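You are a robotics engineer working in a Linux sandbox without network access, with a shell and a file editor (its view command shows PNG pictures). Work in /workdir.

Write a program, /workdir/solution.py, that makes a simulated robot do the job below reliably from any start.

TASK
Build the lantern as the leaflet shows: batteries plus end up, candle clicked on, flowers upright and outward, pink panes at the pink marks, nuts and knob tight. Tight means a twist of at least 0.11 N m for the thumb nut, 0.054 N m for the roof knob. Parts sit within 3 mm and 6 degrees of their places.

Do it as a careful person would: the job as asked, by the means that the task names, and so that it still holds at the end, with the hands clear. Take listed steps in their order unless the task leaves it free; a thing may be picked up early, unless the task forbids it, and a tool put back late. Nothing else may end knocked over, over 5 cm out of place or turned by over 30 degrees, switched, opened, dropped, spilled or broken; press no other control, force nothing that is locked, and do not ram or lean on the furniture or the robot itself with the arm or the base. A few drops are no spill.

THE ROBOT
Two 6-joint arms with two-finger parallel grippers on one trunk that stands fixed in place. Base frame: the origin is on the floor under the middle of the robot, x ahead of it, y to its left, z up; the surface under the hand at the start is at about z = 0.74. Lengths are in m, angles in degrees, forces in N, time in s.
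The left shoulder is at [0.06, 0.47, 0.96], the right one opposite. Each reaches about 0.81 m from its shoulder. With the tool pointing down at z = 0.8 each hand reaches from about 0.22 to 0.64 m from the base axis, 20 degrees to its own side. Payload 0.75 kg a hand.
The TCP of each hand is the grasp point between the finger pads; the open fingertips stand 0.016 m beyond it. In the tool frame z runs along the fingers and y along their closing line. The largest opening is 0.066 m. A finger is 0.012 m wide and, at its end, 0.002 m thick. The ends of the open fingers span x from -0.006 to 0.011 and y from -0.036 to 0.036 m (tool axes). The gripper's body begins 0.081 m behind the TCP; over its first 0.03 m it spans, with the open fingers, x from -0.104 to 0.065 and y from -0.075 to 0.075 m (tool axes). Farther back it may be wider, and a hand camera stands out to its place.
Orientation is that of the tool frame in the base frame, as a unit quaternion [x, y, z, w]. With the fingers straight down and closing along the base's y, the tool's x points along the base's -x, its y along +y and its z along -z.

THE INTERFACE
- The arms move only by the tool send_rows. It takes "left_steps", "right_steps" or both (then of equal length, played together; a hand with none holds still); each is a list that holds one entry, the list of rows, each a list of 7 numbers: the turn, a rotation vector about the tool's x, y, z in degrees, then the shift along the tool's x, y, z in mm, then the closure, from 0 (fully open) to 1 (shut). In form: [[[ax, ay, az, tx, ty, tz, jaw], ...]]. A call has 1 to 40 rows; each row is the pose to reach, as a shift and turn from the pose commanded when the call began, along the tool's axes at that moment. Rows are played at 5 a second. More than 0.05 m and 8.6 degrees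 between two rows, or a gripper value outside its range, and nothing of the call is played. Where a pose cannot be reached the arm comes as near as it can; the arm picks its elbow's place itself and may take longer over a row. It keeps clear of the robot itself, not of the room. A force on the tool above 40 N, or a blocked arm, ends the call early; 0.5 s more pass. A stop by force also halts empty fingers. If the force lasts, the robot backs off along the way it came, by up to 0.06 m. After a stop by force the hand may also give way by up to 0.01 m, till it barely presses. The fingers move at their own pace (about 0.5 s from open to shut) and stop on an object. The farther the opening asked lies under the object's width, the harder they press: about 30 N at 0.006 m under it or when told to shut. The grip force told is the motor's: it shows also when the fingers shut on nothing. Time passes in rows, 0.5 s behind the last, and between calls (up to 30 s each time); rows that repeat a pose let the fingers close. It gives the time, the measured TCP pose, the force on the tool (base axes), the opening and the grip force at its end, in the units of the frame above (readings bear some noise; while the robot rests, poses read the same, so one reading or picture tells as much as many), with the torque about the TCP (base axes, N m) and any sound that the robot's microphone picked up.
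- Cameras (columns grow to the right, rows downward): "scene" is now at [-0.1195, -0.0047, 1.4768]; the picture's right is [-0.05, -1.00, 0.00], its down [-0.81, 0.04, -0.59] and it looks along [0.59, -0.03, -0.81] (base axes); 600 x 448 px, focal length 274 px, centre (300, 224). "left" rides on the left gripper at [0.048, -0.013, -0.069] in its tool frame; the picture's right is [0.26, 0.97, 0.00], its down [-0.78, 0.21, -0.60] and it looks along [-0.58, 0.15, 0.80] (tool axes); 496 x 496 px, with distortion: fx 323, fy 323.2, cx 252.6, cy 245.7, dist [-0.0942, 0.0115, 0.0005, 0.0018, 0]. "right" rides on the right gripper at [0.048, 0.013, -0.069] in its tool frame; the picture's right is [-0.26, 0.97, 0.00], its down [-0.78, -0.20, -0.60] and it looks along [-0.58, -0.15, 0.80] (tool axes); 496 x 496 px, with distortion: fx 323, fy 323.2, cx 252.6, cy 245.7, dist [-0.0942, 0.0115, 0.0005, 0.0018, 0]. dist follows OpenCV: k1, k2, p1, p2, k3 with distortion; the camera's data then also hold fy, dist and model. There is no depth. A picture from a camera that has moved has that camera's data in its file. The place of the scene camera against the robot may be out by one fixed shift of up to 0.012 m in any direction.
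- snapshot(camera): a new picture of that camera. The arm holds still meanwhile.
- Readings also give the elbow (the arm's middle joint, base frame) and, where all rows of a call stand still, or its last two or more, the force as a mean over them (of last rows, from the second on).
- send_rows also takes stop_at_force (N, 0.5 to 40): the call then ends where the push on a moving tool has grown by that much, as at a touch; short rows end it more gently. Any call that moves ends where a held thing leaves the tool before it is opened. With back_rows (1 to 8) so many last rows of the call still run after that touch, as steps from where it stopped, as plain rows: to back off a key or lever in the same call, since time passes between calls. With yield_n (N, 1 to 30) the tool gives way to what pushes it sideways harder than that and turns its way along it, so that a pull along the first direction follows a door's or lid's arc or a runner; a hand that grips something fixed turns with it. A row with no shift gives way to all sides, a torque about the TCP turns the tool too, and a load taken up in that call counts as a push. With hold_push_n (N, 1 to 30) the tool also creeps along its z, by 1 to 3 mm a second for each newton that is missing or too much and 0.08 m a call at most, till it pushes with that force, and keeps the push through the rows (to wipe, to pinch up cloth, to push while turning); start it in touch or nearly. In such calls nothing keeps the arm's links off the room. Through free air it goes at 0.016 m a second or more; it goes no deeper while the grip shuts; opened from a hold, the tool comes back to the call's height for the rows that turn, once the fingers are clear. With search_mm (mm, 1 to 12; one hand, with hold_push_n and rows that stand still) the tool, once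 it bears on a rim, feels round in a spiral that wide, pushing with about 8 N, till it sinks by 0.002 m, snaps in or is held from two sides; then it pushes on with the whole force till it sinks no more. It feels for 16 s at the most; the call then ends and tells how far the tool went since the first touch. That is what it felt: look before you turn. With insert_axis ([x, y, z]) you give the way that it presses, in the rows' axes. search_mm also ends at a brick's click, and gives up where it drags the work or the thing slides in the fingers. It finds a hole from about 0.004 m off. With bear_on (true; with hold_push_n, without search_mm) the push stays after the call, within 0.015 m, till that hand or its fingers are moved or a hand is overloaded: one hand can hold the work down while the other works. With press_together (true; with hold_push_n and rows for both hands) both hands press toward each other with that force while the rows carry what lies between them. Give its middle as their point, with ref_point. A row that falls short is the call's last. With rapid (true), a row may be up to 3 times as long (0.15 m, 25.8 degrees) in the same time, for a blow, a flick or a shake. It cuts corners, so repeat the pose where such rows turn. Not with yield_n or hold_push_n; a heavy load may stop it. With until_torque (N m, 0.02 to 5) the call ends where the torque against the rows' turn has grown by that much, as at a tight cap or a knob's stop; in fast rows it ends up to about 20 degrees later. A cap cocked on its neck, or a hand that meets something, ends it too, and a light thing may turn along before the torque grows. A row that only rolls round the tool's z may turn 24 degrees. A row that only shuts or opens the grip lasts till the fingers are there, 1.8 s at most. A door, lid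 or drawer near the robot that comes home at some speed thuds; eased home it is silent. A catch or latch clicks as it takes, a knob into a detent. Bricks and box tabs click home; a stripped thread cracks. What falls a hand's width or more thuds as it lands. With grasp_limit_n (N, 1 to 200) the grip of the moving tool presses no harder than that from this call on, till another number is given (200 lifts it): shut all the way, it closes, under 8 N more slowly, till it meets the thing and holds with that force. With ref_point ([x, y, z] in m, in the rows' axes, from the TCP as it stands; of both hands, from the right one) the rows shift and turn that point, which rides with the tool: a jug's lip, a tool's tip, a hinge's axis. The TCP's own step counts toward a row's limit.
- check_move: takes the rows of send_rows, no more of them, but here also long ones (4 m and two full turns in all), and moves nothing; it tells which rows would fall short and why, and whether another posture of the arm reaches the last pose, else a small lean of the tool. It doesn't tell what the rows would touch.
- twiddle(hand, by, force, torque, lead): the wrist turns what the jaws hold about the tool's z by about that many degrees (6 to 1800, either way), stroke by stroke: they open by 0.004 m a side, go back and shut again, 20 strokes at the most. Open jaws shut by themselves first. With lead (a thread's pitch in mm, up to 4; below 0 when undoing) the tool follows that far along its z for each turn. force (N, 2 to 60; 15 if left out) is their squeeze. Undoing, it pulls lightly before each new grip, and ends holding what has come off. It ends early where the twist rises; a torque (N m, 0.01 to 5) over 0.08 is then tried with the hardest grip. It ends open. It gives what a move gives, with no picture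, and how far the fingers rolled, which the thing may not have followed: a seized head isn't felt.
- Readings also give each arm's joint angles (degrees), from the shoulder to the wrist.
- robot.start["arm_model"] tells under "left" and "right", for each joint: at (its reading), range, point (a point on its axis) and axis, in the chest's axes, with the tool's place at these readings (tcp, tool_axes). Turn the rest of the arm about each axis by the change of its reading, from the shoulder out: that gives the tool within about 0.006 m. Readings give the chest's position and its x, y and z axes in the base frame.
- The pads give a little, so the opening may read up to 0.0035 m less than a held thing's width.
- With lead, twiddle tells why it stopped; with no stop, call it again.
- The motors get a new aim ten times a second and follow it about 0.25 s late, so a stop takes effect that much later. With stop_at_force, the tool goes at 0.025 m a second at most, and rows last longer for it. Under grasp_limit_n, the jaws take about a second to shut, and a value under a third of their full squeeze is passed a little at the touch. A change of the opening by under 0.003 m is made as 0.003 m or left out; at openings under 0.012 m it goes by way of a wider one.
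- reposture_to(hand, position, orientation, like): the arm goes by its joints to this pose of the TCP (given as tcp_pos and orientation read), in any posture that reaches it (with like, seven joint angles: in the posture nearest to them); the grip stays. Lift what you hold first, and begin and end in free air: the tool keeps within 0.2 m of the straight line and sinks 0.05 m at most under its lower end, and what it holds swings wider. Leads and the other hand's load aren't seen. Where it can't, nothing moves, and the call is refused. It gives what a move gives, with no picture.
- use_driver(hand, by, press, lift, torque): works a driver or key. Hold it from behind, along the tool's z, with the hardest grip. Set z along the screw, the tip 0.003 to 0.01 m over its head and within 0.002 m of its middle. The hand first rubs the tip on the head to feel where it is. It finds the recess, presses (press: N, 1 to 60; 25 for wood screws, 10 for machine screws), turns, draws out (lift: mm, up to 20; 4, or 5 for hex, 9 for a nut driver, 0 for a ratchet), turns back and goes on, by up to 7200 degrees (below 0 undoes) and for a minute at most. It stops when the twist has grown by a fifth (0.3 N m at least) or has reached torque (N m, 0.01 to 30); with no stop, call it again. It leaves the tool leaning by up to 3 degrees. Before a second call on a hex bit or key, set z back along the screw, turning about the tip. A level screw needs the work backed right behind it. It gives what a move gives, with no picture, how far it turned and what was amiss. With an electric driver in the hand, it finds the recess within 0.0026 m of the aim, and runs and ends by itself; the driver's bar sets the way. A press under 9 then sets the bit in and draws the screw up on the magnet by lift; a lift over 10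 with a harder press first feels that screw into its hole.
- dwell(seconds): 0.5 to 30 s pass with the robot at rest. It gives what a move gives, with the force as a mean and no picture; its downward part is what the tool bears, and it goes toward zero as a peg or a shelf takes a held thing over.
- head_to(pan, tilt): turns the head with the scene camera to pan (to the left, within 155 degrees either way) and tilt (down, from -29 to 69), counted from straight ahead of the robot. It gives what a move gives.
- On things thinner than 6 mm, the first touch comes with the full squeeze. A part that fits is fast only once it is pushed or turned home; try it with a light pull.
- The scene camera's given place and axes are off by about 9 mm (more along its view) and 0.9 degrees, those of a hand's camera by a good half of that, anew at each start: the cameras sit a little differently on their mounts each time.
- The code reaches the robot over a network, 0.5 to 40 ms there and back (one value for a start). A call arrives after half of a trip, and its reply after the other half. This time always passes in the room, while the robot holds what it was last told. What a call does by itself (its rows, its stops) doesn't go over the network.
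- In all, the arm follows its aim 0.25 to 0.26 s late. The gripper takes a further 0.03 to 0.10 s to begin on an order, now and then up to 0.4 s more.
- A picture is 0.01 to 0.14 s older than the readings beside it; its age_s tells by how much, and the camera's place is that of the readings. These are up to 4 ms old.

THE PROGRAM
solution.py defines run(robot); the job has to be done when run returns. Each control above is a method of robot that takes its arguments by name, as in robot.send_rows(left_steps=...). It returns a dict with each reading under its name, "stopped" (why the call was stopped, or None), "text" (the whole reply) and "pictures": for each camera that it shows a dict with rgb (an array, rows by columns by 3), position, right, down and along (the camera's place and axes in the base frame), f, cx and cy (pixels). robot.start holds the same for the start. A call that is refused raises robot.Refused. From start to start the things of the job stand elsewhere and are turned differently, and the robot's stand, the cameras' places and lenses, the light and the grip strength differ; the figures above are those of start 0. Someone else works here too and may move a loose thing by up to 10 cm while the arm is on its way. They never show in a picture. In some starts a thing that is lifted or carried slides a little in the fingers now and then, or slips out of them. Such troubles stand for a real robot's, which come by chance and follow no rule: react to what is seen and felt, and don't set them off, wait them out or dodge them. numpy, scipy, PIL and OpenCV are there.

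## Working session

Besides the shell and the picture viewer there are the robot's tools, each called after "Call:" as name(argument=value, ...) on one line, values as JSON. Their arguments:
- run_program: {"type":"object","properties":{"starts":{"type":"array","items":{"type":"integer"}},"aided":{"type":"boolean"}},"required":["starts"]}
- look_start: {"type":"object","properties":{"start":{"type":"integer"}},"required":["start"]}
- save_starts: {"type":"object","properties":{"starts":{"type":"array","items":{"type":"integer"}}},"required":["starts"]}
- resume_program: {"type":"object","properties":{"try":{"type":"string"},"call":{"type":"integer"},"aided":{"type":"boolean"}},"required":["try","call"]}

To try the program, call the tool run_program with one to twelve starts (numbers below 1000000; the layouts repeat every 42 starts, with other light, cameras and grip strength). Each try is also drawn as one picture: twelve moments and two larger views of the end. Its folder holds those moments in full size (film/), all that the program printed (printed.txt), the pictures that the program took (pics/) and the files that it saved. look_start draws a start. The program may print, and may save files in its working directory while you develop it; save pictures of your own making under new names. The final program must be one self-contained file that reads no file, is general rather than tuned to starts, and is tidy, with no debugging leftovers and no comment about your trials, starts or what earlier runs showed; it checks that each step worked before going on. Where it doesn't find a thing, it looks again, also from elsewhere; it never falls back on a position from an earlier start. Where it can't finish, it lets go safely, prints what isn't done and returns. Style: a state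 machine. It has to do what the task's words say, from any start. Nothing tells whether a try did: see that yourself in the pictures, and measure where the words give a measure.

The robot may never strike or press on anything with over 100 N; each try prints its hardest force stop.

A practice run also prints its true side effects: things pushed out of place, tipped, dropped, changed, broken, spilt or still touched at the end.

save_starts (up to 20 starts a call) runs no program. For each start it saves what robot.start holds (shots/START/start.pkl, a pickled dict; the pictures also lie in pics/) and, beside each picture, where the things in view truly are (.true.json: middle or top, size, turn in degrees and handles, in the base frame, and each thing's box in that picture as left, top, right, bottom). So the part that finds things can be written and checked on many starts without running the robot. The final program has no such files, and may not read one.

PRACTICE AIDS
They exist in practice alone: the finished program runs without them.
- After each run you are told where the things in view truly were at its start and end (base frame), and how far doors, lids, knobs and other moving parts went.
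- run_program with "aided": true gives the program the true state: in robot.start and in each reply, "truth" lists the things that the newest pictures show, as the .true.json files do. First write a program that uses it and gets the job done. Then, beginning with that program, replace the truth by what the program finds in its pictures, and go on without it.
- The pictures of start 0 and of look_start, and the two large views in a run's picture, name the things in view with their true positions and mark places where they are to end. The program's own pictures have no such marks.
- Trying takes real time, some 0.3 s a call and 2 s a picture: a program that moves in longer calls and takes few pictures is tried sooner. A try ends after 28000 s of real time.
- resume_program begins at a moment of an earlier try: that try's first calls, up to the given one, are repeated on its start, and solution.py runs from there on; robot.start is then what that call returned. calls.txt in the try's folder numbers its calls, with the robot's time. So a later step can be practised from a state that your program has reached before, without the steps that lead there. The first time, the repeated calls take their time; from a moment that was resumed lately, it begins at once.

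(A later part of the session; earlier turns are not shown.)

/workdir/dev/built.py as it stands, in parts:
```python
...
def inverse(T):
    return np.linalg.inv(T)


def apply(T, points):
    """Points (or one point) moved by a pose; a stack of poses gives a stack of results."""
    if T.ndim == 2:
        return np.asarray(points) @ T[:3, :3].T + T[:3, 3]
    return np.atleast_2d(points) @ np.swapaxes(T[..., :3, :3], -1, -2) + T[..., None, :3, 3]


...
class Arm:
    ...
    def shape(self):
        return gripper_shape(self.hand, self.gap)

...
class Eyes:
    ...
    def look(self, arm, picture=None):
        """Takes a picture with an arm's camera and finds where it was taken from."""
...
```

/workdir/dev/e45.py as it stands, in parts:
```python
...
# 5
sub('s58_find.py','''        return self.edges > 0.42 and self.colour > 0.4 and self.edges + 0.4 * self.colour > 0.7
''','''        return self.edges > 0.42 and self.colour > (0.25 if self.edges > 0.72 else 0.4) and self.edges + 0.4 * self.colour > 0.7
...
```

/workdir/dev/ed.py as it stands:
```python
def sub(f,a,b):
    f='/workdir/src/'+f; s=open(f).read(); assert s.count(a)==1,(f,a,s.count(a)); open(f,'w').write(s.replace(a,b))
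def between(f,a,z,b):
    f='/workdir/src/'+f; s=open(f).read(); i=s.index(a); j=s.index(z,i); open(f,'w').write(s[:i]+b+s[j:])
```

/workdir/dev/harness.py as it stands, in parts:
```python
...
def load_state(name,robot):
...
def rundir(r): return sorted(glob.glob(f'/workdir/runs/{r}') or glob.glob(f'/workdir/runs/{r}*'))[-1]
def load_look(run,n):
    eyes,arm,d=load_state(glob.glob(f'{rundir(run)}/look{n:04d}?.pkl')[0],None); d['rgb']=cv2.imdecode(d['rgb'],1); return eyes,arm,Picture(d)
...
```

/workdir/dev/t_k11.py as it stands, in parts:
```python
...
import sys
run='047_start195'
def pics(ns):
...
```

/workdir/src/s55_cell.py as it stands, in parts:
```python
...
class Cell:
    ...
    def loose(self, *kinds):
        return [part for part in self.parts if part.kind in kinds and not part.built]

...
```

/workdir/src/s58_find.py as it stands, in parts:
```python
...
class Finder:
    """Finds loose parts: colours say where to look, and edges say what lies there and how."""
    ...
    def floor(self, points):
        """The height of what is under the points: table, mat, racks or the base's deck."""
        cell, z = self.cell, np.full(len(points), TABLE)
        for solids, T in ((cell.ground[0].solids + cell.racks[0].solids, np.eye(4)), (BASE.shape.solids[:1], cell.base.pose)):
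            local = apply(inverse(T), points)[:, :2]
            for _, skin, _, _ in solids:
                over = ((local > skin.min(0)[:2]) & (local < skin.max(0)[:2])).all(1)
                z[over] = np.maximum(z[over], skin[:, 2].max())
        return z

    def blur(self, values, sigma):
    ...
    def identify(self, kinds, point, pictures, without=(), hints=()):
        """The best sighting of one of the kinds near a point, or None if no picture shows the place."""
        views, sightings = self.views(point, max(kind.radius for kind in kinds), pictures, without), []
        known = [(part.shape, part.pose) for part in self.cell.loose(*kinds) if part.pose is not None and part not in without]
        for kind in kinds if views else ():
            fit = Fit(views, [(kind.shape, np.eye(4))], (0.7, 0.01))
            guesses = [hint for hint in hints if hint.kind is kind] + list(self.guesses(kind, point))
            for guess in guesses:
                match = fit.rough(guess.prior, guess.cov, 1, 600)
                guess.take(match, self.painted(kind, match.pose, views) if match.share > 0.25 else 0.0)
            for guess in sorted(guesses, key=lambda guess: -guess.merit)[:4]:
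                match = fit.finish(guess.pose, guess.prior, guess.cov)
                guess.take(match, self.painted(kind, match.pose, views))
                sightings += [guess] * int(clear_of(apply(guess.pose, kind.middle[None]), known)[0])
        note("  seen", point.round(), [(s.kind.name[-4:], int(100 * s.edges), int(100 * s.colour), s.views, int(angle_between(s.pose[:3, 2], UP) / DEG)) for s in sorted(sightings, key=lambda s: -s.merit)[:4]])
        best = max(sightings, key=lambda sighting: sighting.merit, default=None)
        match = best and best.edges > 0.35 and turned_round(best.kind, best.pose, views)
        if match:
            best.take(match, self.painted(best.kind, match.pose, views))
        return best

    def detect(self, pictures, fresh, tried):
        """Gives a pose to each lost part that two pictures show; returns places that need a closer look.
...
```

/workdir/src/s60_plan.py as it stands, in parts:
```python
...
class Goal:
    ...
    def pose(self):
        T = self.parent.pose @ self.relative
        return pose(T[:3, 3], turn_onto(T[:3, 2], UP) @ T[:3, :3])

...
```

```bash
cd /workdir/dev; python - <<'E'
from ed import *
between('s58_find.py','''        """The height of what is under the points''','''        return z
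''','''        """The height of what is under the points: table, mat, racks, the base's deck or the frame on the lantern."""
        cell, z = self.cell, np.full(len(points), TABLE)
        tops = [(cell.ground[0].solids + cell.racks[0].solids, np.eye(4)), (BASE.shape.solids[:1], cell.base.pose)]
        for solids, T in tops + [(part.shape.solids, part.pose) for part in cell.parts if part.built and part.kind is FRAME]:
            local = apply(inverse(T), points)[:, :2]
            for _, skin, _, _ in solids:
                over = ((local > skin.min(0)[:2]) & (local < skin.max(0)[:2])).all(1)
                z[over] = np.maximum(z[over], skin[:, 2].max() + T[2, 3])
''')
sub('s58_find.py','''for part in self.cell.loose(*kinds) if part.pose is not None and part not in without]''','''for part in self.cell.parts if part.kind in kinds and part.pose is not None and part not in without]''')
E
cat > t_k14.py <<'E'
from harness import *
run='047_start195'
def pics(ns):
    out=[]
    for n in ns:
        e,arm,p=load_look(run,n); out.append(e.look(arm,p).cut())
    return out
b=load_state(f'{rundir(run)}/ck1350.pkl',None)
print(b.cell.base.pose[:3,3],b.part.pose[:3,3],b.part.pose[:3,2])
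ps=pics((1341,1344,1347,1350)); b.part.pose=None
print(b.finder.detect(ps,ps,[]))
print(b.part.pose)
E
python t_k14.py; cat ../src/s55_cell.py
```

```text
[15.8  -7.93  0.  ] [-25.61  50.5  153.74] [ 0.01 -0.01 -1.  ]
  seen [-28.  56. 148.] [(' nut', 68, 85, 3, 0), (' nut', 63, 95, 3, 179), ('knob', 25, 88, 0, 0), (' nut', 20, 74, 0, 90)]
  ends 0.34 0.39
[]
[[  1.     0.    -0.   -25.65]
 [  0.     1.     0.01  51.16]
 [  0.    -0.01   1.   140.39]
 [  0.     0.     0.     1.  ]]
from s50_arm import *


# ---------------------------------------------------------------- the work cell: room to move, and looking

class Cell:
    """Both arms and all that is known to be around them; home is where the lantern is kept while it is built."""

    def __init__(self, robot):
        self.robot, self.kit = robot, np.eye(4)
        self.arms = [Arm(robot, hand) for hand in HANDS]
        self.arms[0].partner, self.arms[1].partner = self.arms[::-1]
        self.racks, self.ground = (racks_shape(), np.eye(4)), (ground_shape(), np.eye(4))
        self.fixed, self.leaflet, self.unknown = [self.racks, self.ground], [], []
        self.base, self.home = Part(BASE, np.eye(4)), np.zeros(3)
        self.parts = [self.base] + racked_parts()
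        self.parts += [Part(kind, None) for kind in (HOLDER, BATTERY, BATTERY, CANDLE, NUT, NUT, NUT, NUT, ROOF, KNOB)]
        self.random = np.random.default_rng(0)

    def lay_out(self, kit, leaflet):
        """Takes the kit's pose in the robot's frame, which also places the robot's own stand."""
        self.kit, self.leaflet = kit, leaflet
        for arm in self.arms:
            arm.cal = Calibration(arm.hand, kit)
        surroundings = Shape()
        surroundings.solid(apply(inverse(kit), cuboid((-200, 175), (-700, 700), (700, 845))), 40)
        surroundings.solid(cuboid((-900, 500), (WALL - 300, WALL), (-200, 900)), 1e4)
        self.fixed += [(surroundings, np.eye(4))] + leaflet

    def expect_anything(self, anything):
        """While parts are being looked for, the hands keep over all that could stand on the table."""
        shape = Shape()
        shape.solid(cuboid((-300, 220), (-540, 500), (TABLE, 90)), 1e3)
        self.unknown = [(shape, np.eye(4))] * anything

    def loose(self, *kinds):
        return [part for part in self.parts if part.kind in kinds and not part.built]

    def lost(self):
        return [part for part in self.parts if part.pose is None]

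    def snapshot(self, camera):
        return Picture(self.robot.snapshot(camera=camera)["pictures"][camera])

    def holder(self, part):
        return next((arm for arm in self.arms if part and arm.held is part), None)

    def things(self, without=()):
        """All that stands still."""
        held = [arm.held for arm in self.arms]
        return self.fixed + [(p.shape, p.pose) for p in self.parts if p.pose is not None and p not in held and p not in without]

    def burden(self, arm, without=()):
        """A forearm, its gripper and what that holds, as things."""
        load = [(arm.held.shape, arm.tool @ arm.grip)] if arm.held and arm.held not in without else []
        return [(FOREARM_SHAPE, arm.cal.forearm(arm.q)), (arm.shape, arm.tool)] + load

    def room(self, arm, q, enough=25.0, reserved=()):
        """The clearance of the arm, with what it holds, in each of the postures."""
        other = arm.partner
        things, T = self.things() + self.burden(other) + self.unknown + list(reserved), arm.cal.tool(q)
        gap = np.minimum(clearance(arm.shape, T, things, enough), clearance(FOREARM_SHAPE, arm.cal.forearm(q), things, enough))
        if arm.held:
            gap = np.minimum(gap, clearance(arm.held.shape, T @ arm.grip, things, enough))
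        return np.minimum.reduce([gap, self.elbow_room(arm, q, other.q), arm.cal.forearm(q)[..., 1, 3] - WALL - 100])

    def apart(self, arm, q):
        """The clearance between the arm in each of the postures and the other arm."""
        things = self.burden(arm.partner)
        return np.minimum.reduce([clearance(arm.shape, arm.cal.tool(q), things, 60.0), self.elbow_room(arm, q, arm.partner.q) + 15,
                                  clearance(FOREARM_SHAPE, arm.cal.forearm(q), things, 60.0)])

    def elbow_room(self, arm, q, other_q):
        """The clearance between the two arms' links."""
        blend = np.array([[np.interp(t, range(4), row) for row in np.eye(4)] for t in np.r_[0.5, 0.75, np.linspace(1, 3, 9)]])
        mine, theirs = (blend @ a.cal.skeleton(np.atleast_2d(joints)) for a, joints in ((arm, q), (arm.partner, other_q)))
        return length(mine[:, :, None] - theirs[:, None]).min((1, 2)) - 85

    def escapes(self, arm, q, margin):
        """Ways out from a posture, as (corners, room at the end): none, and straight ones that get no tighter."""
        T, here = arm.cal.tool(q), self.room(arm, q[None], margin)[0]
        ways, back = [([], here)], -T[:3, 2]
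        for direction in (UP, back, unit(UP + back), unit(back * (1, 1, 0.1))):
            line = arm.cal.joints(shifted(T, np.arange(10, 171, 10)[:, None] * direction))
            line = line[np.cumprod(joint_room(line) > -4 * DEG) > 0]
            room = self.room(arm, line, margin) if len(line) else np.zeros(0)
            room = room[np.cumprod(room > max(here - 1.5, min(here, 0.5))) > 0]
            free = [k for k in range(3, len(room)) if room[k] >= margin] or list(range(len(room)))[-1:]
            ways += [(list(line[k % 3:k + 1:3]), room[k]) for k in free[:7:6]]
        return ways

    def route(self, arm, goal, margin=20.0):
        """The corners of a joint path to the goal that keeps clear of everything, or None; a part is carried level if it can be."""
        start = arm.aim
        outs, ins = self.escapes(arm, start, margin), self.escapes(arm, goal, margin)
        if ins[0][1] < 0.5:
            return None

        def clear(out, vias, way_in):
            path = subdivide([([start] + out[0])[-1], *vias, ([goal] + way_in[0])[-1]], 10.0)
            T = arm.cal.tool(path)
            need = np.minimum(np.minimum(out[1] - 1 + 0.2 * travel(T, T[0]), way_in[1] - 1 + 0.2 * travel(T, T[-1])), margin)
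            return all((self.room(arm, path[k::3], margin) >= need[k::3]).all() for k in range(min(3, len(path))))

        def corners(out, vias, way_in):
            return out[0] + vias + way_in[0][::-1] + [goal]

        def effort(option):
            steps = np.diff([start, *corners(*option)], axis=0) * (2, 2, 1.5, 0.6, 0.6, 0.4)
            return np.abs(steps).max(1).sum() - 0.03 * (option[0][1] + option[2][1])

        options = []
        for out, way_in in itertools.product(outs, ins):
            ends = np.array([([start] + out[0])[-1], ([goal] + way_in[0])[-1]])
            options += [(out, [q - (0, lift * DEG, 0, 0, 0, 0) for q in ends if lift], way_in) for lift in (0, 12, 30)]
            for rise in (0, 25) if arm.held else ():
                T = arm.cal.tool(ends)
                T[:, 2, 3] = T[:, 2, 3].max() + rise
                level = arm.cal.joints(T)
                options += [(out, list(level), way_in)] * bool(joint_room(level).min() > 0 and np.abs(level - ends).max() < 70 * DEG)
        options.sort(key=effort)
        for _ in range(80):
            via = (start + goal) / 2 + self.random.normal((0, -20, 0, 0, 0, 0), (15, 15, 20, 30, 25, 40)) * DEG
            out, way_in = (ways[self.random.integers(len(ways))] for ways in (outs, ins))
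            options.append((out, [np.clip(via, JOINT_LOW, JOINT_HIGH)], way_in))
        free = itertools.islice((corners(*option) for option in options if clear(*option)), 4)
        return next((way for way in free if arm.reaches(subdivide([start, *way], 25.0))), None)

    def try_going(self, arm, goal, margin=20.0):
        """Moves an arm to a posture round all that is in the way, if there is such a way; it goes slowly where room is scarce."""
        if arm.astray and self.room(arm, arm.q[None])[0] > 15:
            arm.repose(arm.q)
        corners = self.route(arm, goal, margin)
        if not corners:
            return False
        path = subdivide([arm.aim, *corners], 4.0)
        room = minimum_filter1d(np.repeat(self.room(arm, path[::3]), 3)[:len(path)], 9)
        stopped = arm.sweep(path, np.clip(2 * room - 2, 6, 28.0 if arm.held else 40.0))
        if stopped:
            raise Trouble(f"the {arm.hand} arm was stopped: {stopped}")
        return True

    def go(self, arm, goal):
        """Moves an arm to a posture; the other one makes way if it must and can."""
        other = arm.partner
        if not other.held and not self.parked(other):
            if self.apart(arm, goal)[0] > 40 and self.try_going(arm, goal):
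                return
            self.park(other)
        if not self.try_going(arm, goal) and not self.try_going(arm, goal, 9.0):
            raise Trouble(f"no free way for the {arm.hand} arm")

    def open_hand(self, arm, gap):
        """Sets the opening of an empty hand, which first withdraws if the fingers have no room for that."""
        things = self.things() + self.burden(arm.partner)
        shapes = [gripper_shape(arm.hand, between) for between in np.linspace(arm.gap, gap, 4)[1:]]
        if abs(gap - arm.gap) > 3 and min(clearance(shape, arm.tool, things)[0] for shape in shapes) < 8:
            self.park(arm)
        arm.open_to(gap)

    def rest_posture(self, arm):
        return np.array([-8 if arm.hand == "left" else 8, -28, 105, 0, 75, 0]) * DEG

    def parked(self, arm):
        return np.abs(arm.aim - self.rest_posture(arm)).max() < 3 * DEG

    def park(self, arm):
        """Brings an arm to rest; one that finds no way out is first raised a little."""
        for margin, rise in ((20.0, 0), (6.0, 0), (6.0, 40)):
            if rise:
                arm.glide(shifted(arm.tool, rise * UP), 4.0, partly=True)
            if self.parked(arm) or self.try_going(arm, self.rest_posture(arm), margin):
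                return
        raise Trouble(f"the {arm.hand} arm cannot withdraw")
```

```bash
cd /workdir; cat solution.py
```

```text
import sys; sys.path.insert(0,'/workdir/dev')
from harness import *
def run(robot): dev_run(robot, resume=('046_start195',1334), until=16)
```

Call:
resume_program(try="046_start195", call=1334)

```text
start 195: the program ran to its end; ended at 2721 s after 255 calls; force stops 0; side effects: none; picture: runs/048_start195/film.png
truly, at the start (base frame, m): battery holder middle [0.253, -0.098, 0.765], turned -76.0 degrees; battery middle [0.283, 0.198, 0.776], turned -81.0 degrees; battery middle [0.265, -0.2, 0.765], turned -172.0 degrees; corner post middle [0.545, 0.1, 0.811], turned -90.0 degrees; corner post middle [0.545, 0.16, 0.811], turned -90.0 degrees; corner post middle [0.545, 0.22, 0.811], turned -90.0 degrees; corner post middle [0.545, 0.28, 0.811], turned -90.0 degrees; pink flower pane middle [0.553, -0.23, 0.807], turned -90.0 degrees; blue flower pane middle [0.553, -0.36, 0.807], turned -90.0 degrees; pink flower pane middle [0.483, -0.23, 0.807], turned -90.0 degrees; blue flower pane middle [0.483, -0.36, 0.807], turned -90.0 degrees; top frame middle [0.39, 0.25, 0.768], turned -90.0 degrees; lantern roof middle [0.436, 0.11, 0.778], turned -176.0 degrees; candle middle [0.403, -0.279, 0.778], turned 163.0 degrees; thumb nut middle [0.353, -0.168, 0.757], turned 62.0 degrees; thumb nut middle [0.276, -0.272, 0.757], turned 49.0 degrees
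truly, at the end (base frame, m): corner post middle [0.435, -0.095, 0.827], turned 174.0 degrees; corner post middle [0.447, 0.005, 0.827], turned 172.0 degrees; corner post middle [0.546, -0.008, 0.827], turned 173.0 degrees; corner post middle [0.535, -0.107, 0.827], turned -97.0 degrees; pink flower pane middle [0.44, -0.045, 0.829], turned -97.0 degrees; blue flower pane middle [0.496, -0.001, 0.829], turned 173.0 degrees; pink flower pane middle [0.54, -0.057, 0.829], turned 83.0 degrees; blue flower pane middle [0.484, -0.101, 0.829], turned -7.0 degrees; top frame middle [0.491, -0.052, 0.89], turned -97.0 degrees; lantern roof middle [0.436, 0.11, 0.778], turned -176.0 degrees; thumb nut middle [0.546, -0.007, 0.899], turned 79.0 degrees; thumb nut middle [0.447, 0.005, 0.899], turned -10.0 degrees; thumb nut middle [0.534, -0.107, 0.899], turned -35.0 degrees; thumb nut middle [0.265, -0.38, 0.752], turned 94.0 degrees; roof knob middle [0.422, -0.424, 0.76], turned 114.0 degrees
] pick thumb nut
  before grasp 0.65 130 [ 0.14  0.06  0.02 -0.13 -0.57  0.01]
  approach miss [-0.17 -0.98  0.05]
  gap 21.5 of 22.6
  in hand [0.49] [-0.22 -0.28 -0.15  0.17  0.84  0.06]  [15.78 -7.92 -9.46]
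[1363] plan thumb nut
  chain (np.float64(7.172651199263003), 'hand_over', '', 7)
[1363] hand_over thumb nut
  in hand [0.42 0.71] [ 0.31  0.18 -0.61 -0.24 -1.47 -0.07]  [15.74 -7.98 -9.46]
  approach miss [-0.08 -0.16 -1.03]
  gap 21.5 of 22.6
  in hand [0.71 0.57] [-0.09 -0.33 -0.12  0.35 -0.13  0.67]  [15.7  -8.04 -9.45]
[1378] plan thumb nut
  chain (np.float64(0.44522967049617795), 'place', 'right', 7)
[1378] place thumb nut
  in hand [0.79 0.73] [ 0.37  0.41 -0.46 -0.28  0.72 -0.57]  [15.67 -8.08 -9.42]
  hover miss [ 0.71 -0.28  0.48] [-1.5   0.78  0.  ]
  entered [-0.56  0.84 -4.87]
  down 3.0 [-0.59  0.99 -0.71]
[1395] verify thumb nut
  seat (array([0.71, 0.72]), array([ 0.01,  1.27,  6.14,  0.49,  0.31, -0.  ]))
  seated [ 0.01  1.27  6.14  0.49  0.31 -0.  ] base [15.62 -8.39 -8.75]
[1397] screw thumb nut
  stroke left 367.5 120.0 30.0
  height 5.97 creep [ 0.05 -0.08] pull [-1.34  0.78] aside [1.26 0.88] [15.   -8.31 -8.95]
  height 5.2 creep [-0.17  0.15] pull [-2.4   1.33] aside [1.   1.42] [14.84 -8.28 -8.97]
  height 4.37 creep [-0.18 -0.15] pull [-3.35  2.03] aside [0.96 1.09] [14.81 -8.25 -8.9 ]
  height 3.62 creep [-1.05  0.79] pull [-3.61  1.95] aside [0.92 1.01] [14.15 -7.18 -8.5 ]
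  height 2.86 creep [-0.54  0.59] pull [-4.23  1.98] aside [1.34 1.2 ] [13.73 -6.49 -8.4 ]
  height 2.0 creep [-1.71  1.55] pull [-4.04  1.16] aside [1.18 1.04] [13.04 -4.15 -7.34]
  height 1.15 creep [-2.06  1.3 ] pull [-3.55  0.38] aside [1.43 1.03] [11.69 -2.16 -6.64]
  height 0.42 creep [-0.36  0.29] pull [-4.25  0.34] aside [1.19 1.08] [11.47 -1.75 -6.57]
  twist [ 0.   -0.03  0.03 -0.01  0.02 -0.02  0.01  0.    0.02  0.   -0.02] idle [-0.01 -0.04  0.01  0.01 -0.03] height 0.38 [10.93 -1.34 -6.59]
  twist [ 0.    0.02  0.02  0.01 -0.03 -0.07 -0.02 -0.03  0.    0.02 -0.01] idle [-0.01 -0.04  0.01  0.01 -0.03] height 0.3 [10.82 -1.61 -6.51]
  twist [0.   0.04 0.07 0.1  0.12 0.14 0.21 0.28 0.3  0.17 0.07] idle [-0.01 -0.04  0.01  0.01 -0.03] height 0.27 [10.75 -1.78 -6.53]
  twist [0.   0.29 0.18 0.12 0.12 0.21 0.33 0.4  0.3 ] idle [-0.01 -0.04  0.01  0.01 -0.03] height -0.06 [10.59 -1.63 -6.66]
[1585] advance thumb nut
[1585] choose 
  time 897 cpu 23
[1585] finish 
Not done: thumb nut, roof, roof knob
calls 1589 time 902 cpu 23 MB 176 goals left 3
```

```bash
cd /workdir/dev; cp -r ../src src_bak7; cat build.py; python build.py /workdir/solution.py; wc /workdir/solution.py; grep -n "note\|DEBUG\|traceback\|show(\|pickle\|open(\|sys\." /workdir/solution.py; python -m pyflakes /workdir/solution.py 2>&1 | head; sed -n 1,250p /workdir/solution.py
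```

```text
"""Builds the single-file program from src."""
import ast,glob,re,sys,builtins
out=[]
for f in sorted(glob.glob('/workdir/src/s*.py')):
    s=open(f).read()
    s=s.split('# DEBUG')[0]
    lines=[l for l in s.split('\n') if not re.match(r'from s\d\d_',l) and not re.match(r'\s*note\(',l) and 'import traceback' not in l and 'self.chain = ' not in l]
    out.append('\n'.join(lines).strip('\n'))
text='\n\n\n'.join(out)+'\n'
tree=ast.parse(text)
assert 'note(' not in text and 'show(' not in text
defined=set(dir(builtins))
for n in ast.walk(tree):
    if isinstance(n,(ast.FunctionDef,ast.ClassDef)): defined.add(n.name)
    elif isinstance(n,ast.Name) and isinstance(n.ctx,ast.Store): defined.add(n.id)
    elif isinstance(n,ast.arg): defined.add(n.arg)
    elif isinstance(n,ast.alias): defined.add((n.asname or n.name).split('.')[0])
    elif isinstance(n,ast.ExceptHandler) and n.name: defined.add(n.name)
print('undefined',{n.id for n in ast.walk(tree) if isinstance(n,ast.Name)}-defined)
names=[n.name for n in ast.walk(tree) if isinstance(n,(ast.FunctionDef,ast.ClassDef))]+[t.id for n in tree.body if isinstance(n,ast.Assign) for t in ast.walk(n.targets[0]) if isinstance(t,ast.Name)]
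print('unused',[n for n in names if len(re.findall(r'\b'+n+r'\b',text))<2])
attrs={n.attr for n in ast.walk(tree) if isinstance(n,ast.Attribute) and isinstance(n.ctx,ast.Store)}
print('unread attrs',[a for a in attrs if not any(isinstance(n,ast.Attribute) and isinstance(n.ctx,ast.Load) and n.attr==a for n in ast.walk(tree))])
for fn in ast.walk(tree):
    if isinstance(fn,ast.FunctionDef):
        st={n.id for n in ast.walk(fn) if isinstance(n,ast.Name) and isinstance(n.ctx,ast.Store)}|{a.arg for a in fn.args.args}; ld={n.id for n in ast.walk(fn) if isinstance(n,ast.Name) and isinstance(n.ctx,ast.Load)}
        if st-ld-{'_','self'}: print('unused local',fn.name,st-ld-{'_','self'})
print(len(text.split('\n')),'lines; longest',max(map(len,text.split('\n'))),'; over 140:',sum(len(l)>140 for l in text.split('\n')))
open(sys.argv[1] if sys.argv[1:] else '/workdir/dev/built.py','w').write(text)
undefined set()
unused []
unread attrs []
2847 lines; longest 153 ; over 140: 9
  2846  18234 145296 /workdir/solution.py
python3.13: No module named pyflakes
"""Builds the flower lantern with two arms.

Lengths are in mm and angles in radians. Poses are 4x4 matrices in the kit's frame: its origin is
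on the mat under the middle of the lantern's base, x points away from the robot and z up.
"""
import copy
import itertools
from functools import cached_property

import cv2
import numpy as np
from scipy.linalg import block_diag
from scipy.ndimage import minimum_filter1d
from scipy.spatial import ConvexHull
from scipy.spatial.transform import Rotation

cv2.setNumThreads(1)
DEG = np.pi / 180
UP = np.array([0.0, 0.0, 1.0])
HANDS = ("left", "right")


# ---------------------------------------------------------------- rigid motions

def rot_about(axis, a):
    """Rotation matrices about a coordinate axis, for one angle or an array of them."""
    i, j = (axis + 1) % 3, (axis + 2) % 3
    R = np.zeros(np.shape(a) + (3, 3))
    R[..., axis, axis] = 1
    R[..., i, i] = R[..., j, j] = np.cos(a)
    R[..., j, i] = np.sin(a)
    R[..., i, j] = -R[..., j, i]
    return R


def rot_x(a):
    return rot_about(0, a)


def rot_y(a):
    return rot_about(1, a)


def rot_z(a):
    return rot_about(2, a)


def rot_exp(w):
    return cv2.Rodrigues(np.asarray(w, float))[0]


def rot_log(R):
    v = 0.5 * np.array([R[2, 1] - R[1, 2], R[0, 2] - R[2, 0], R[1, 0] - R[0, 1]])
    s, c = np.linalg.norm(v), 0.5 * (np.trace(R) - 1)
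    if c < -0.9:
        return Rotation.from_matrix(R).as_rotvec()
    return v if s < 1e-9 else v * np.arctan2(s, c) / s


def pose(p=(0, 0, 0), R=np.eye(3)):
    T = np.zeros(np.broadcast_shapes(np.shape(p)[:-1], np.shape(R)[:-2]) + (4, 4))
    T[..., :3, :3], T[..., :3, 3], T[..., 3, 3] = R, p, 1
    return T


def inverse(T):
    return np.linalg.inv(T)


def apply(T, points):
    """Points (or one point) moved by a pose; a stack of poses gives a stack of results."""
    if T.ndim == 2:
        return np.asarray(points) @ T[:3, :3].T + T[:3, 3]
    return np.atleast_2d(points) @ np.swapaxes(T[..., :3, :3], -1, -2) + T[..., None, :3, 3]


def shifted(T, d):
    return pose(T[..., :3, 3] + d, T[..., :3, :3])


def about(point, R):
    """The motion that turns by R about a point."""
    return pose(point, R) @ pose(-point)


def nudged(T, x):
    """T shifted by x[:3] and turned by x[3:] about its own origin, both in the parent's axes."""
    return pose(T[:3, 3] + x[:3], rot_exp(x[3:]) @ T[:3, :3])


def offset(A, B):
    """The x with nudged(B, x) == A."""
    return np.r_[A[:3, 3] - B[:3, 3], rot_log(A[:3, :3] @ B[:3, :3].T)]


def lever(d):
    """Takes a nudge about one point to the same nudge about a point d farther on."""
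    J = np.eye(6)
    J[:3, 3:] = np.cross(np.eye(3), d).T
    return J


def turned(R):
    """Takes a nudge into axes turned by R."""
    return np.kron(np.eye(2), R)


def length(v):
    return np.linalg.norm(v, axis=-1)


def unit(v):
    return v / (length(v)[..., None] + 1e-12)


def at_most(v, size):
    return v / max(1.0, length(v) / size)


def angle_between(a, b):
    return np.arccos(np.clip(np.sum(unit(a) * unit(b), -1), -1, 1))


def turn_onto(a, b):
    """The least rotation that takes the direction a to b."""
    axis = np.cross(a, b)
    if length(axis) < 1e-9:
        axis = np.cross(a, [0.3, 0.8, 0.5])
    return rot_exp(unit(axis) * angle_between(a, b))


def aimed(heading, pitch, roll=0.0):
    """Tool axes: from straight down, leant by pitch toward heading and rolled about the fingers."""
    return rot_z(heading) @ rot_y(-pitch) @ rot_z(roll) @ np.diag([-1.0, 1.0, -1.0])


def combinations(*lists):
    """Every choice of one value from each list, as one flat array per list."""
    return [a.ravel() for a in np.meshgrid(*lists, indexing="ij")]


def spread(shift, turn):
    """A 6x6 covariance from standard deviations in mm and degrees (numbers or triples)."""
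    return np.diag(np.r_[np.broadcast_to(shift, 3), np.broadcast_to(turn, 3) * DEG] ** 2)


# ---------------------------------------------------------------- kinematics and its calibration

SHOULDER = {"left": np.array([60.0, 470, 960]), "right": np.array([60.0, -470, 960])}
UPPER_ARM, FOREARM, HAND = np.array([59.55, 0, 300]), 300.0, 199.8
FLANGE_TO_TOOL = np.array([[0, 0, 1.0], [0, 1, 0], [-1, 0, 0]])
JOINT_LOW = np.array([-120, -95, 12, -166, 12, -166]) * DEG
JOINT_HIGH = np.array([120, 66, 165, 166, 119, 166]) * DEG


def forward(q):
    """Tool pose in the shoulder's frame, and a point on and the axis of each joint."""
    q = np.asarray(q)
    R1 = rot_z(q[..., 0])
    R3 = R1 @ rot_y(q[..., 1] + q[..., 2] - np.pi / 2)
    R4 = R3 @ rot_x(q[..., 3])
    R6 = R4 @ rot_y(q[..., 4]) @ rot_x(q[..., 5])
    elbow = R1 @ rot_y(q[..., 1]) @ UPPER_ARM
    wrist = elbow + FOREARM * R3[..., 0]
    points = np.stack([0 * elbow, 0 * elbow, elbow, wrist, wrist, wrist], -2)
    axes = np.stack([R1[..., 2], R1[..., 1], R1[..., 1], R3[..., 0], R4[..., 1], R6[..., 0]], -2)
    return pose(wrist + HAND * R6[..., 0], R6 @ FLANGE_TO_TOOL), points, axes


def backward(T):
    """Joint angles for tool poses in the shoulder's frame, with the wrist bent down; NaN out of reach."""
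    R6 = T[..., :3, :3] @ FLANGE_TO_TOOL.T
    wrist = T[..., :3, 3] - HAND * R6[..., 0]
    upper, slant = length(UPPER_ARM), np.arctan2(UPPER_ARM[0], UPPER_ARM[2])
    c = (length(wrist) ** 2 - upper ** 2 - FOREARM ** 2) / (2 * upper * FOREARM)
    bend = np.arccos(np.where(np.abs(c) <= 1, c, np.nan))
    q1 = np.arctan2(wrist[..., 1], wrist[..., 0])
    q2 = np.arctan2(length(wrist[..., :2]), wrist[..., 2]) - np.arctan2(FOREARM * np.sin(bend), upper + FOREARM * c) - slant
    M = np.swapaxes(rot_z(q1) @ rot_y(q2 + bend + slant - np.pi / 2), -1, -2) @ R6
    return np.stack([q1, q2, bend + slant, np.arctan2(M[..., 1, 0], -M[..., 2, 0]),
                     np.arccos(np.clip(M[..., 0, 0], -1, 1)), np.arctan2(M[..., 0, 1], M[..., 0, 2])], -1)


def joint_room(q):
    """By what angle the hand may turn before a joint, or the arm's length, is at its end; negative beyond that."""
    stretch = 3.0 * (0.996 - np.cos((q[..., 2] - 0.196) / 2))
    return np.nan_to_num(np.minimum(np.minimum(q - JOINT_LOW, JOINT_HIGH - q).min(-1), stretch), nan=-9)


def camera_mount(hand):
    side = 1 if hand == "left" else -1
    axes = np.array([[side * 0.2563, 0.9666, 0], [-0.7757, side * 0.2052, -0.5967], [-0.5766, side * 0.153, 0.8025]])
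    u, _, vt = np.linalg.svd(axes.T)
    return pose([47.8, -side * 12.7, -69.3], u @ vt)


class Calibration:
    """Where an arm and its camera truly are for given joint readings.

    Its 18 unknowns are the shoulder's pose, the joints' zeros and the camera's place on the tool.
    """

    DOUBT = np.r_[15, 15, 3, np.array([0.6, 0.6, 1, 1.3, 0.7, 0.4, 3.5, 1.6, 2.2]) * DEG, 4.5, 3.5, 5, np.full(3, 0.35 * DEG)]

    def __init__(self, hand, kit):
        self.shoulder, self.zero, self.mount = inverse(kit) @ pose(SHOULDER[hand]), np.zeros(6), camera_mount(hand)

    def adjust(self, x):
        self.shoulder, self.zero, self.mount = nudged(self.shoulder, x[:6]), self.zero + x[6:12], nudged(self.mount, x[12:])

    def tool(self, q):
        return self.shoulder @ forward(q + self.zero)[0]

    def joints(self, T):
        return backward(inverse(self.shoulder) @ T) - self.zero

    def camera(self, q):
        return self.tool(q) @ self.mount

    def forearm(self, q):
        """The pose of the elbow, with x along the forearm."""
        _, points, axes = forward(q + self.zero)
        along, across = axes[..., 3, :], axes[..., 2, :]
        return self.shoulder @ pose(points[..., 2, :], np.stack([along, across, np.cross(along, across)], -1))

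    def skeleton(self, q):
        """Shoulder, elbow, wrist and the root of the fingers."""
        T, points, _ = forward(q + self.zero)
        line = np.concatenate([points[..., 1:4, :], (T[..., :3, 3] - 90 * T[..., :3, 2])[..., None, :]], -2)
        return apply(self.shoulder, line)

    def by_joints(self, q, point):
        """How the joints nudge the hand about a point."""
        _, points, axes = forward(q + self.zero)
        points, axes = apply(self.shoulder, points), axes @ self.shoulder[:3, :3].T
        return np.c_[np.cross(axes, point - points), axes].T

    def slopes(self, q):
        """How the unknowns nudge the camera."""
        eye = self.camera(q)[:3, 3]
        return np.c_[lever(eye - self.shoulder[:3, 3]), self.by_joints(q, eye), turned(self.tool(q)[:3, :3])]


# ---------------------------------------------------------------- shapes

def square(x, y, z, dx, dy):
    return np.array([(x + i * dx / 2, y + j * dy / 2, z) for i, j in ((-1, -1), (1, -1), (1, 1), (-1, 1))], float)


def ring(x, y, z, r, n):
```

```bash
cd /workdir; head -c 1500 runs/048_start195/calls.txt; echo; tail -5 runs/048_start195/calls.txt | cut -c1-400; ls runs/048_start195/pics | head; ls runs/048_start195 | grep -v "^fit\|^look\|^ck"; du -sh runs; df -h /workdir | tail -1; cat src/s50_arm.py
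```

```text
1 1.8 s reposture_to
2 3.1 s reposture_to
3 4.3 s head_to
4 4.3 s snapshot
5 5.6 s check_move
6 9.7 s send_rows
7 9.8 s snapshot
8 10.9 s check_move
9 13.3 s send_rows
10 13.3 s snapshot
11 13.8 s check_move
12 20.1 s send_rows
13 20.2 s snapshot
14 20.6 s check_move
15 26.9 s send_rows
16 27.1 s check_move
17 30.6 s send_rows
18 30.6 s snapshot
19 31.8 s check_move
20 36.1 s send_rows
21 36.1 s snapshot
22 36.8 s check_move
23 42.5 s send_rows
24 42.5 s snapshot
25 43.0 s check_move
26 47.5 s send_rows
27 48.0 s check_move
28 51.1 s send_rows
29 51.1 s snapshot
30 51.4 s check_move
31 54.5 s send_rows
32 54.8 s check_move
33 60.5 s send_rows
34 60.6 s snapshot
35 60.9 s check_move
36 66.4 s send_rows
37 66.7 s check_move
38 69.6 s send_rows
39 69.6 s snapshot
40 69.9 s check_move
41 72.9 s send_rows
42 73.1 s check_move
43 76.6 s send_rows
44 76.6 s snapshot
45 76.9 s check_move
46 80.7 s send_rows
47 81.0 s check_move
48 85.7 s send_rows
49 85.7 s snapshot
50 86.3 s check_move
51 89.4 s send_rows
52 89.4 s snapshot
53 104.6 s check_move
54 107.7 s send_rows
55 107.8 s check_move
56 111.6 s send_rows
57 111.6 s snapshot
58 111.9 s check_move
59 117.0 s send_rows
60 117.0 s snapshot
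61 121.0 s send_rows
62 121.1 s check_move
63 129.6 s send_rows
64 129.7 s snapshot
65 132.2 s send_rows
66 133.6 s send_rows
67 135.7 s send_rows
68 137.0 s send_rows
69 139.3 s send_rows
70 139.4 s snapshot
71 140.4 s check_move
72 149.0 s send_rows
73 151.7 s send_rows
74 151.9 s check_move
75 
1585 2712.6 s send_rows
1586 2712.7 s check_move
1587 2717.5 s send_rows
1588 2717.5 s check_move
1589 2721.5 s send_rows
1405_left.json
1405_left.png
1406_right.json
1406_right.png
1411_left.json
1411_left.png
1414_left.json
1414_left.png
1417_left.json
1417_left.png
calls.txt
film
film.png
log.pkl
pics
printed.txt
solution.py
20G	runs
/dev/vda        252G   22G   60G  27% /
from s30_vision import *


# ---------------------------------------------------------------- moving an arm

STIFFNESS = np.array([80, 225, 240, 30, 80, 9]) * 1000.0


class Trouble(Exception):
    """A step did not go as planned."""


def travel(a, b):
    """How far the hand's farthest corner moves between tool poses."""
    corners = np.array([[0, 0, 60.0], [-100, 0, -90], [0, 75, -90], [0, -75, -90]])
    return length(apply(a, corners) - apply(b, corners)).max(-1)


def subdivide(corners, step):
    """Postures along the straight joint path through the corners, about step mm apart."""
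    path = [corners[0]]
    for a, b in zip(corners, corners[1:]):
        T = forward(np.linspace(a, b, 5))[0]
        path += list(np.linspace(a, b, int(travel(T[:-1], T[1:]).sum() / step) + 2)[1:])


class Arm:
    """One arm: its readings, its calibration, and commands that allow for sag and friction.

    In a tight place its way_out holds the fingers' opening and the shift that get the hand free.
    """

    def __init__(self, robot, hand):
        self.robot, self.hand, self.partner = robot, hand, None
        self.cal = Calibration(hand, np.eye(4))
        self.held, self.grip, self.width = None, None, 0.0
        self.way_out = None
        self.jaw = 0.0
        self.bias, self.side = np.zeros(6), np.zeros(6)
        self.friction = np.array([0.1, 0.75, 0.2, 0.1, 0.1, 0.1]) * DEG
        self.heard, self.astray = "", False
        self.read(robot.start)
        self.aim = self.q.copy()
        self.command = forward(self.q)[0]

    def read(self, reply):
        p, quaternion = (reply[f"{self.hand}_{key}"] for key in ("tcp_pos", "orientation"))
        self.q = backward(pose(1000 * np.array(p) - SHOULDER[self.hand], Rotation.from_quat(quaternion).as_matrix()))
        self.gap = 1000 * reply[f"{self.hand}_finger_gap"]
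        self.force, self.torque = (np.array(reply[f"{self.hand}_{key}"]) for key in ("ft_force", "wrist_torque"))

    def call(self, control, **arguments):
        """Uses one of the robot's controls and takes both arms' readings from the reply."""
        reply = getattr(self.robot, control)(**arguments)
        self.read(reply)
        self.partner.read(reply)
        self.heard += "".join(line for line in reply["text"].splitlines() if line.startswith("heard"))
        return reply

    @property
    def tool(self):
        return self.cal.tool(self.q)

    @property
    def empty(self):
        """Whether the fingers have shut farther than the held part allows."""
        return self.gap < max(self.width - 5, 0.4)

    @property
    def shape(self):
        return gripper_shape(self.hand, self.gap)

    def sag(self, q):
        wrist = length(forward(q)[1][3, :2])
        return np.array([0, 0.0022 * wrist, 0.5, 0, 0, 0]) * DEG + self.bias

    def rows(self, commands, jaws):
        """Poses (in the shoulder's frame, as read) and closures as the argument of send_rows."""
        steps, turn = [], np.zeros(3)
        for D, jaw in zip(inverse(self.command) @ np.array(commands), jaws):
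            r = rot_log(D[:3, :3])
            turn = min((r, r - 2 * np.pi * unit(r)), key=lambda v: length(v - turn))
            steps.append([float(v) for v in (*turn / DEG, *D[:3, 3], jaw)])
        return {f"{self.hand}_steps": [steps]}

    def reaches(self, postures):
        """Asks the robot whether it would follow a path of postures to the end."""
        picks = np.unique(np.linspace(0, len(postures) - 1, 36).astype(int))
        commands = [forward(q - self.sag(q))[0] for q in np.asarray(postures)[picks]]
        try:
            return "short" not in self.robot.check_move(**self.rows(commands, [self.jaw] * len(commands)))["text"]
        except self.robot.Refused:
            return False

    def send(self, commands, jaw=None, **options):
        """Plays poses as rows; returns why the robot stopped, or None."""
        jaws = np.broadcast_to(self.jaw if jaw is None else jaw, len(commands))
        rows, last = [], self.command
        for T, closure in zip(commands, jaws):
            x = offset(T, last)
            n = int(max(length(x[:3]) / 48, length(x[3:]) / (8.3 * DEG))) + 1
            rows += [(nudged(last, x * k / n), closure) for k in range(1, n + 1)]
            last = T
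        for first in range(0, len(rows), 40):
            reply = self.call("send_rows", **self.rows(*zip(*rows[first:first + 40])), **options)
            self.command, self.jaw = rows[first:first + 40][-1]
            stopped = reply["stopped"] or ("out of reach" if "out of reach" in reply["text"] else None)
            if stopped:
                self.resume()
                self.astray = True
            if self.held and self.empty:
                raise Trouble(f"the {self.held.kind.name} slipped out of the fingers")
            if stopped:
                return stopped
        return None

    def resume(self):
        """After the robot has set its own aim, takes the present posture as the one commanded."""
        self.aim, self.side = self.q.copy(), np.zeros(6)
        self.command = forward(self.q - self.sag(self.q))[0]

    def play(self, postures, strain=0.0):
        """Goes through postures, one per row, leading each moving joint by its friction and by a strain.

        When the shoulder starts the other way, its lead is changed over gently, or the arm would overshoot.
        """
        commands = []
        for q in postures:
            side = np.where(np.abs(q - self.aim) > 0.04 * DEG, np.sign(q - self.aim), self.side)
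            leads = [(self.aim, self.side + share * (side - self.side)) for share in (0.6, 0.9) if not commands and side[1] != self.side[1]]
            commands += [forward(at - self.sag(at) + lead * self.friction + strain)[0] for at, lead in leads + [(q, side)]]
            self.aim, self.side = q, side
        return self.send(commands + commands[-1:])

    def strain(self, point, force):
        """How far the joints give when the hand pushes down at a point with a force."""
        return -force * self.cal.by_joints(self.aim, point)[2] / STIFFNESS

    def adapt(self, before):
        """Learns sag and friction from where a slow move through free air came to rest."""
        miss = np.clip(self.q - self.aim, -DEG, DEG) * ((self.aim - before) * self.side > 0.5 * DEG)
        self.bias += 0.2 * miss
        self.friction = np.clip(self.friction - 0.15 * miss * self.side, 0, 1.2 * DEG)

    def sweep(self, path, speeds):
        """A move through free air along postures, each passed at its speed in mm a row, easing in and out."""
        T = forward(path)[0]
        turns = length(Rotation.from_matrix(T[1:, :3, :3] @ np.swapaxes(T[:-1, :3, :3], 1, 2)).as_rotvec())
        way = np.r_[0, np.cumsum(np.maximum(length(np.diff(T[:, :3, 3], axis=0)), turns / DEG * 5.5) / speeds[1:] + 1e-6)]
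        n = int(way[-1]) + 3
        pace = np.minimum(np.minimum(np.arange(1, n + 1), np.arange(n, 0, -1)), 3) + 0.0
        marks = np.cumsum(pace) / pace.sum() * way[-1]
        return self.play(np.stack([np.interp(marks, way, path[:, j]) for j in range(6)], 1))

    def glide(self, goal, step=8.0, free=False, partly=False):
        """A straight move, step mm a row; if partly will do, as far as the arm reaches."""
        before, start = self.aim, self.cal.tool(self.aim)
        x, n = offset(goal, start), int(travel(goal, start) / step) + 1
        postures = self.cal.joints(np.array([nudged(start, x * k / n) for k in range(1, n + 1)]))
        reached = np.cumprod(joint_room(postures) > -6 * DEG) > 0
        if not reached.all() and not partly:
            raise Trouble("the arm does not reach")
        stopped = self.play(postures[reached])
        if free and not stopped:
            self.adapt(before)
        return stopped

    def miss(self, goal, point):
        return apply(self.tool, point) - apply(goal, point)

    def settle(self, goal, point, tolerance=1.0, height=2.0, tries=4, correction=0.0):
        """Corrects the aim in free air until a point of the tool is read to be where the goal has it.

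        Returns the correction, which is best kept for the next few millimetres.
        """
        correction = correction + np.zeros(3)
        for _ in range(tries):
            miss = self.miss(goal, point)
            miss *= np.r_[[length(miss[:2]) > tolerance] * 2, abs(miss[2]) > height]
            if not miss.any():
                break
            correction -= 0.7 * miss
            if length(correction) > 10:
                raise Trouble(f"the {self.hand} hand is held back by something")
            if self.glide(shifted(goal, correction), 4.0):
                raise Trouble(f"the {self.hand} arm was stopped")
        return correction

    def relax(self):
        """Stops pushing on whatever the hand touches."""
        pushing = self.command
        self.resume()
        command, self.command = self.command, pushing
        self.send([command])

    def open_to(self, gap):
        """Sets the fingers' opening; if they meet something on their way apart, they give way to it."""
        jaw = float(np.clip(1 - gap / WIDEST, 0, 1))
        if abs(jaw - self.jaw) > 0.03:
            self.send([self.command] * 2, jaw)
            if self.gap < gap - 10:
                self.send([self.command] * 4, jaw)
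            if self.gap < gap - 10:
                self.send([self.command] * 2, 1 - max(self.gap - 1, 0) / WIDEST)

    def shut(self, force=200):
        self.send([self.command] * 3, 1.0, grasp_limit_n=force)

    def repose(self, q):
        """Commands a posture outright, which also makes the commanded pose known again."""
        self.aim, self.side, self.astray = q, np.zeros(6), False
        self.command = forward(q - self.sag(q))[0]
        self.call("reposture_to", hand=self.hand, position=list((self.command[:3, 3] + SHOULDER[self.hand]) / 1000),
                  orientation=list(Rotation.from_matrix(self.command[:3, :3]).as_quat()))
```

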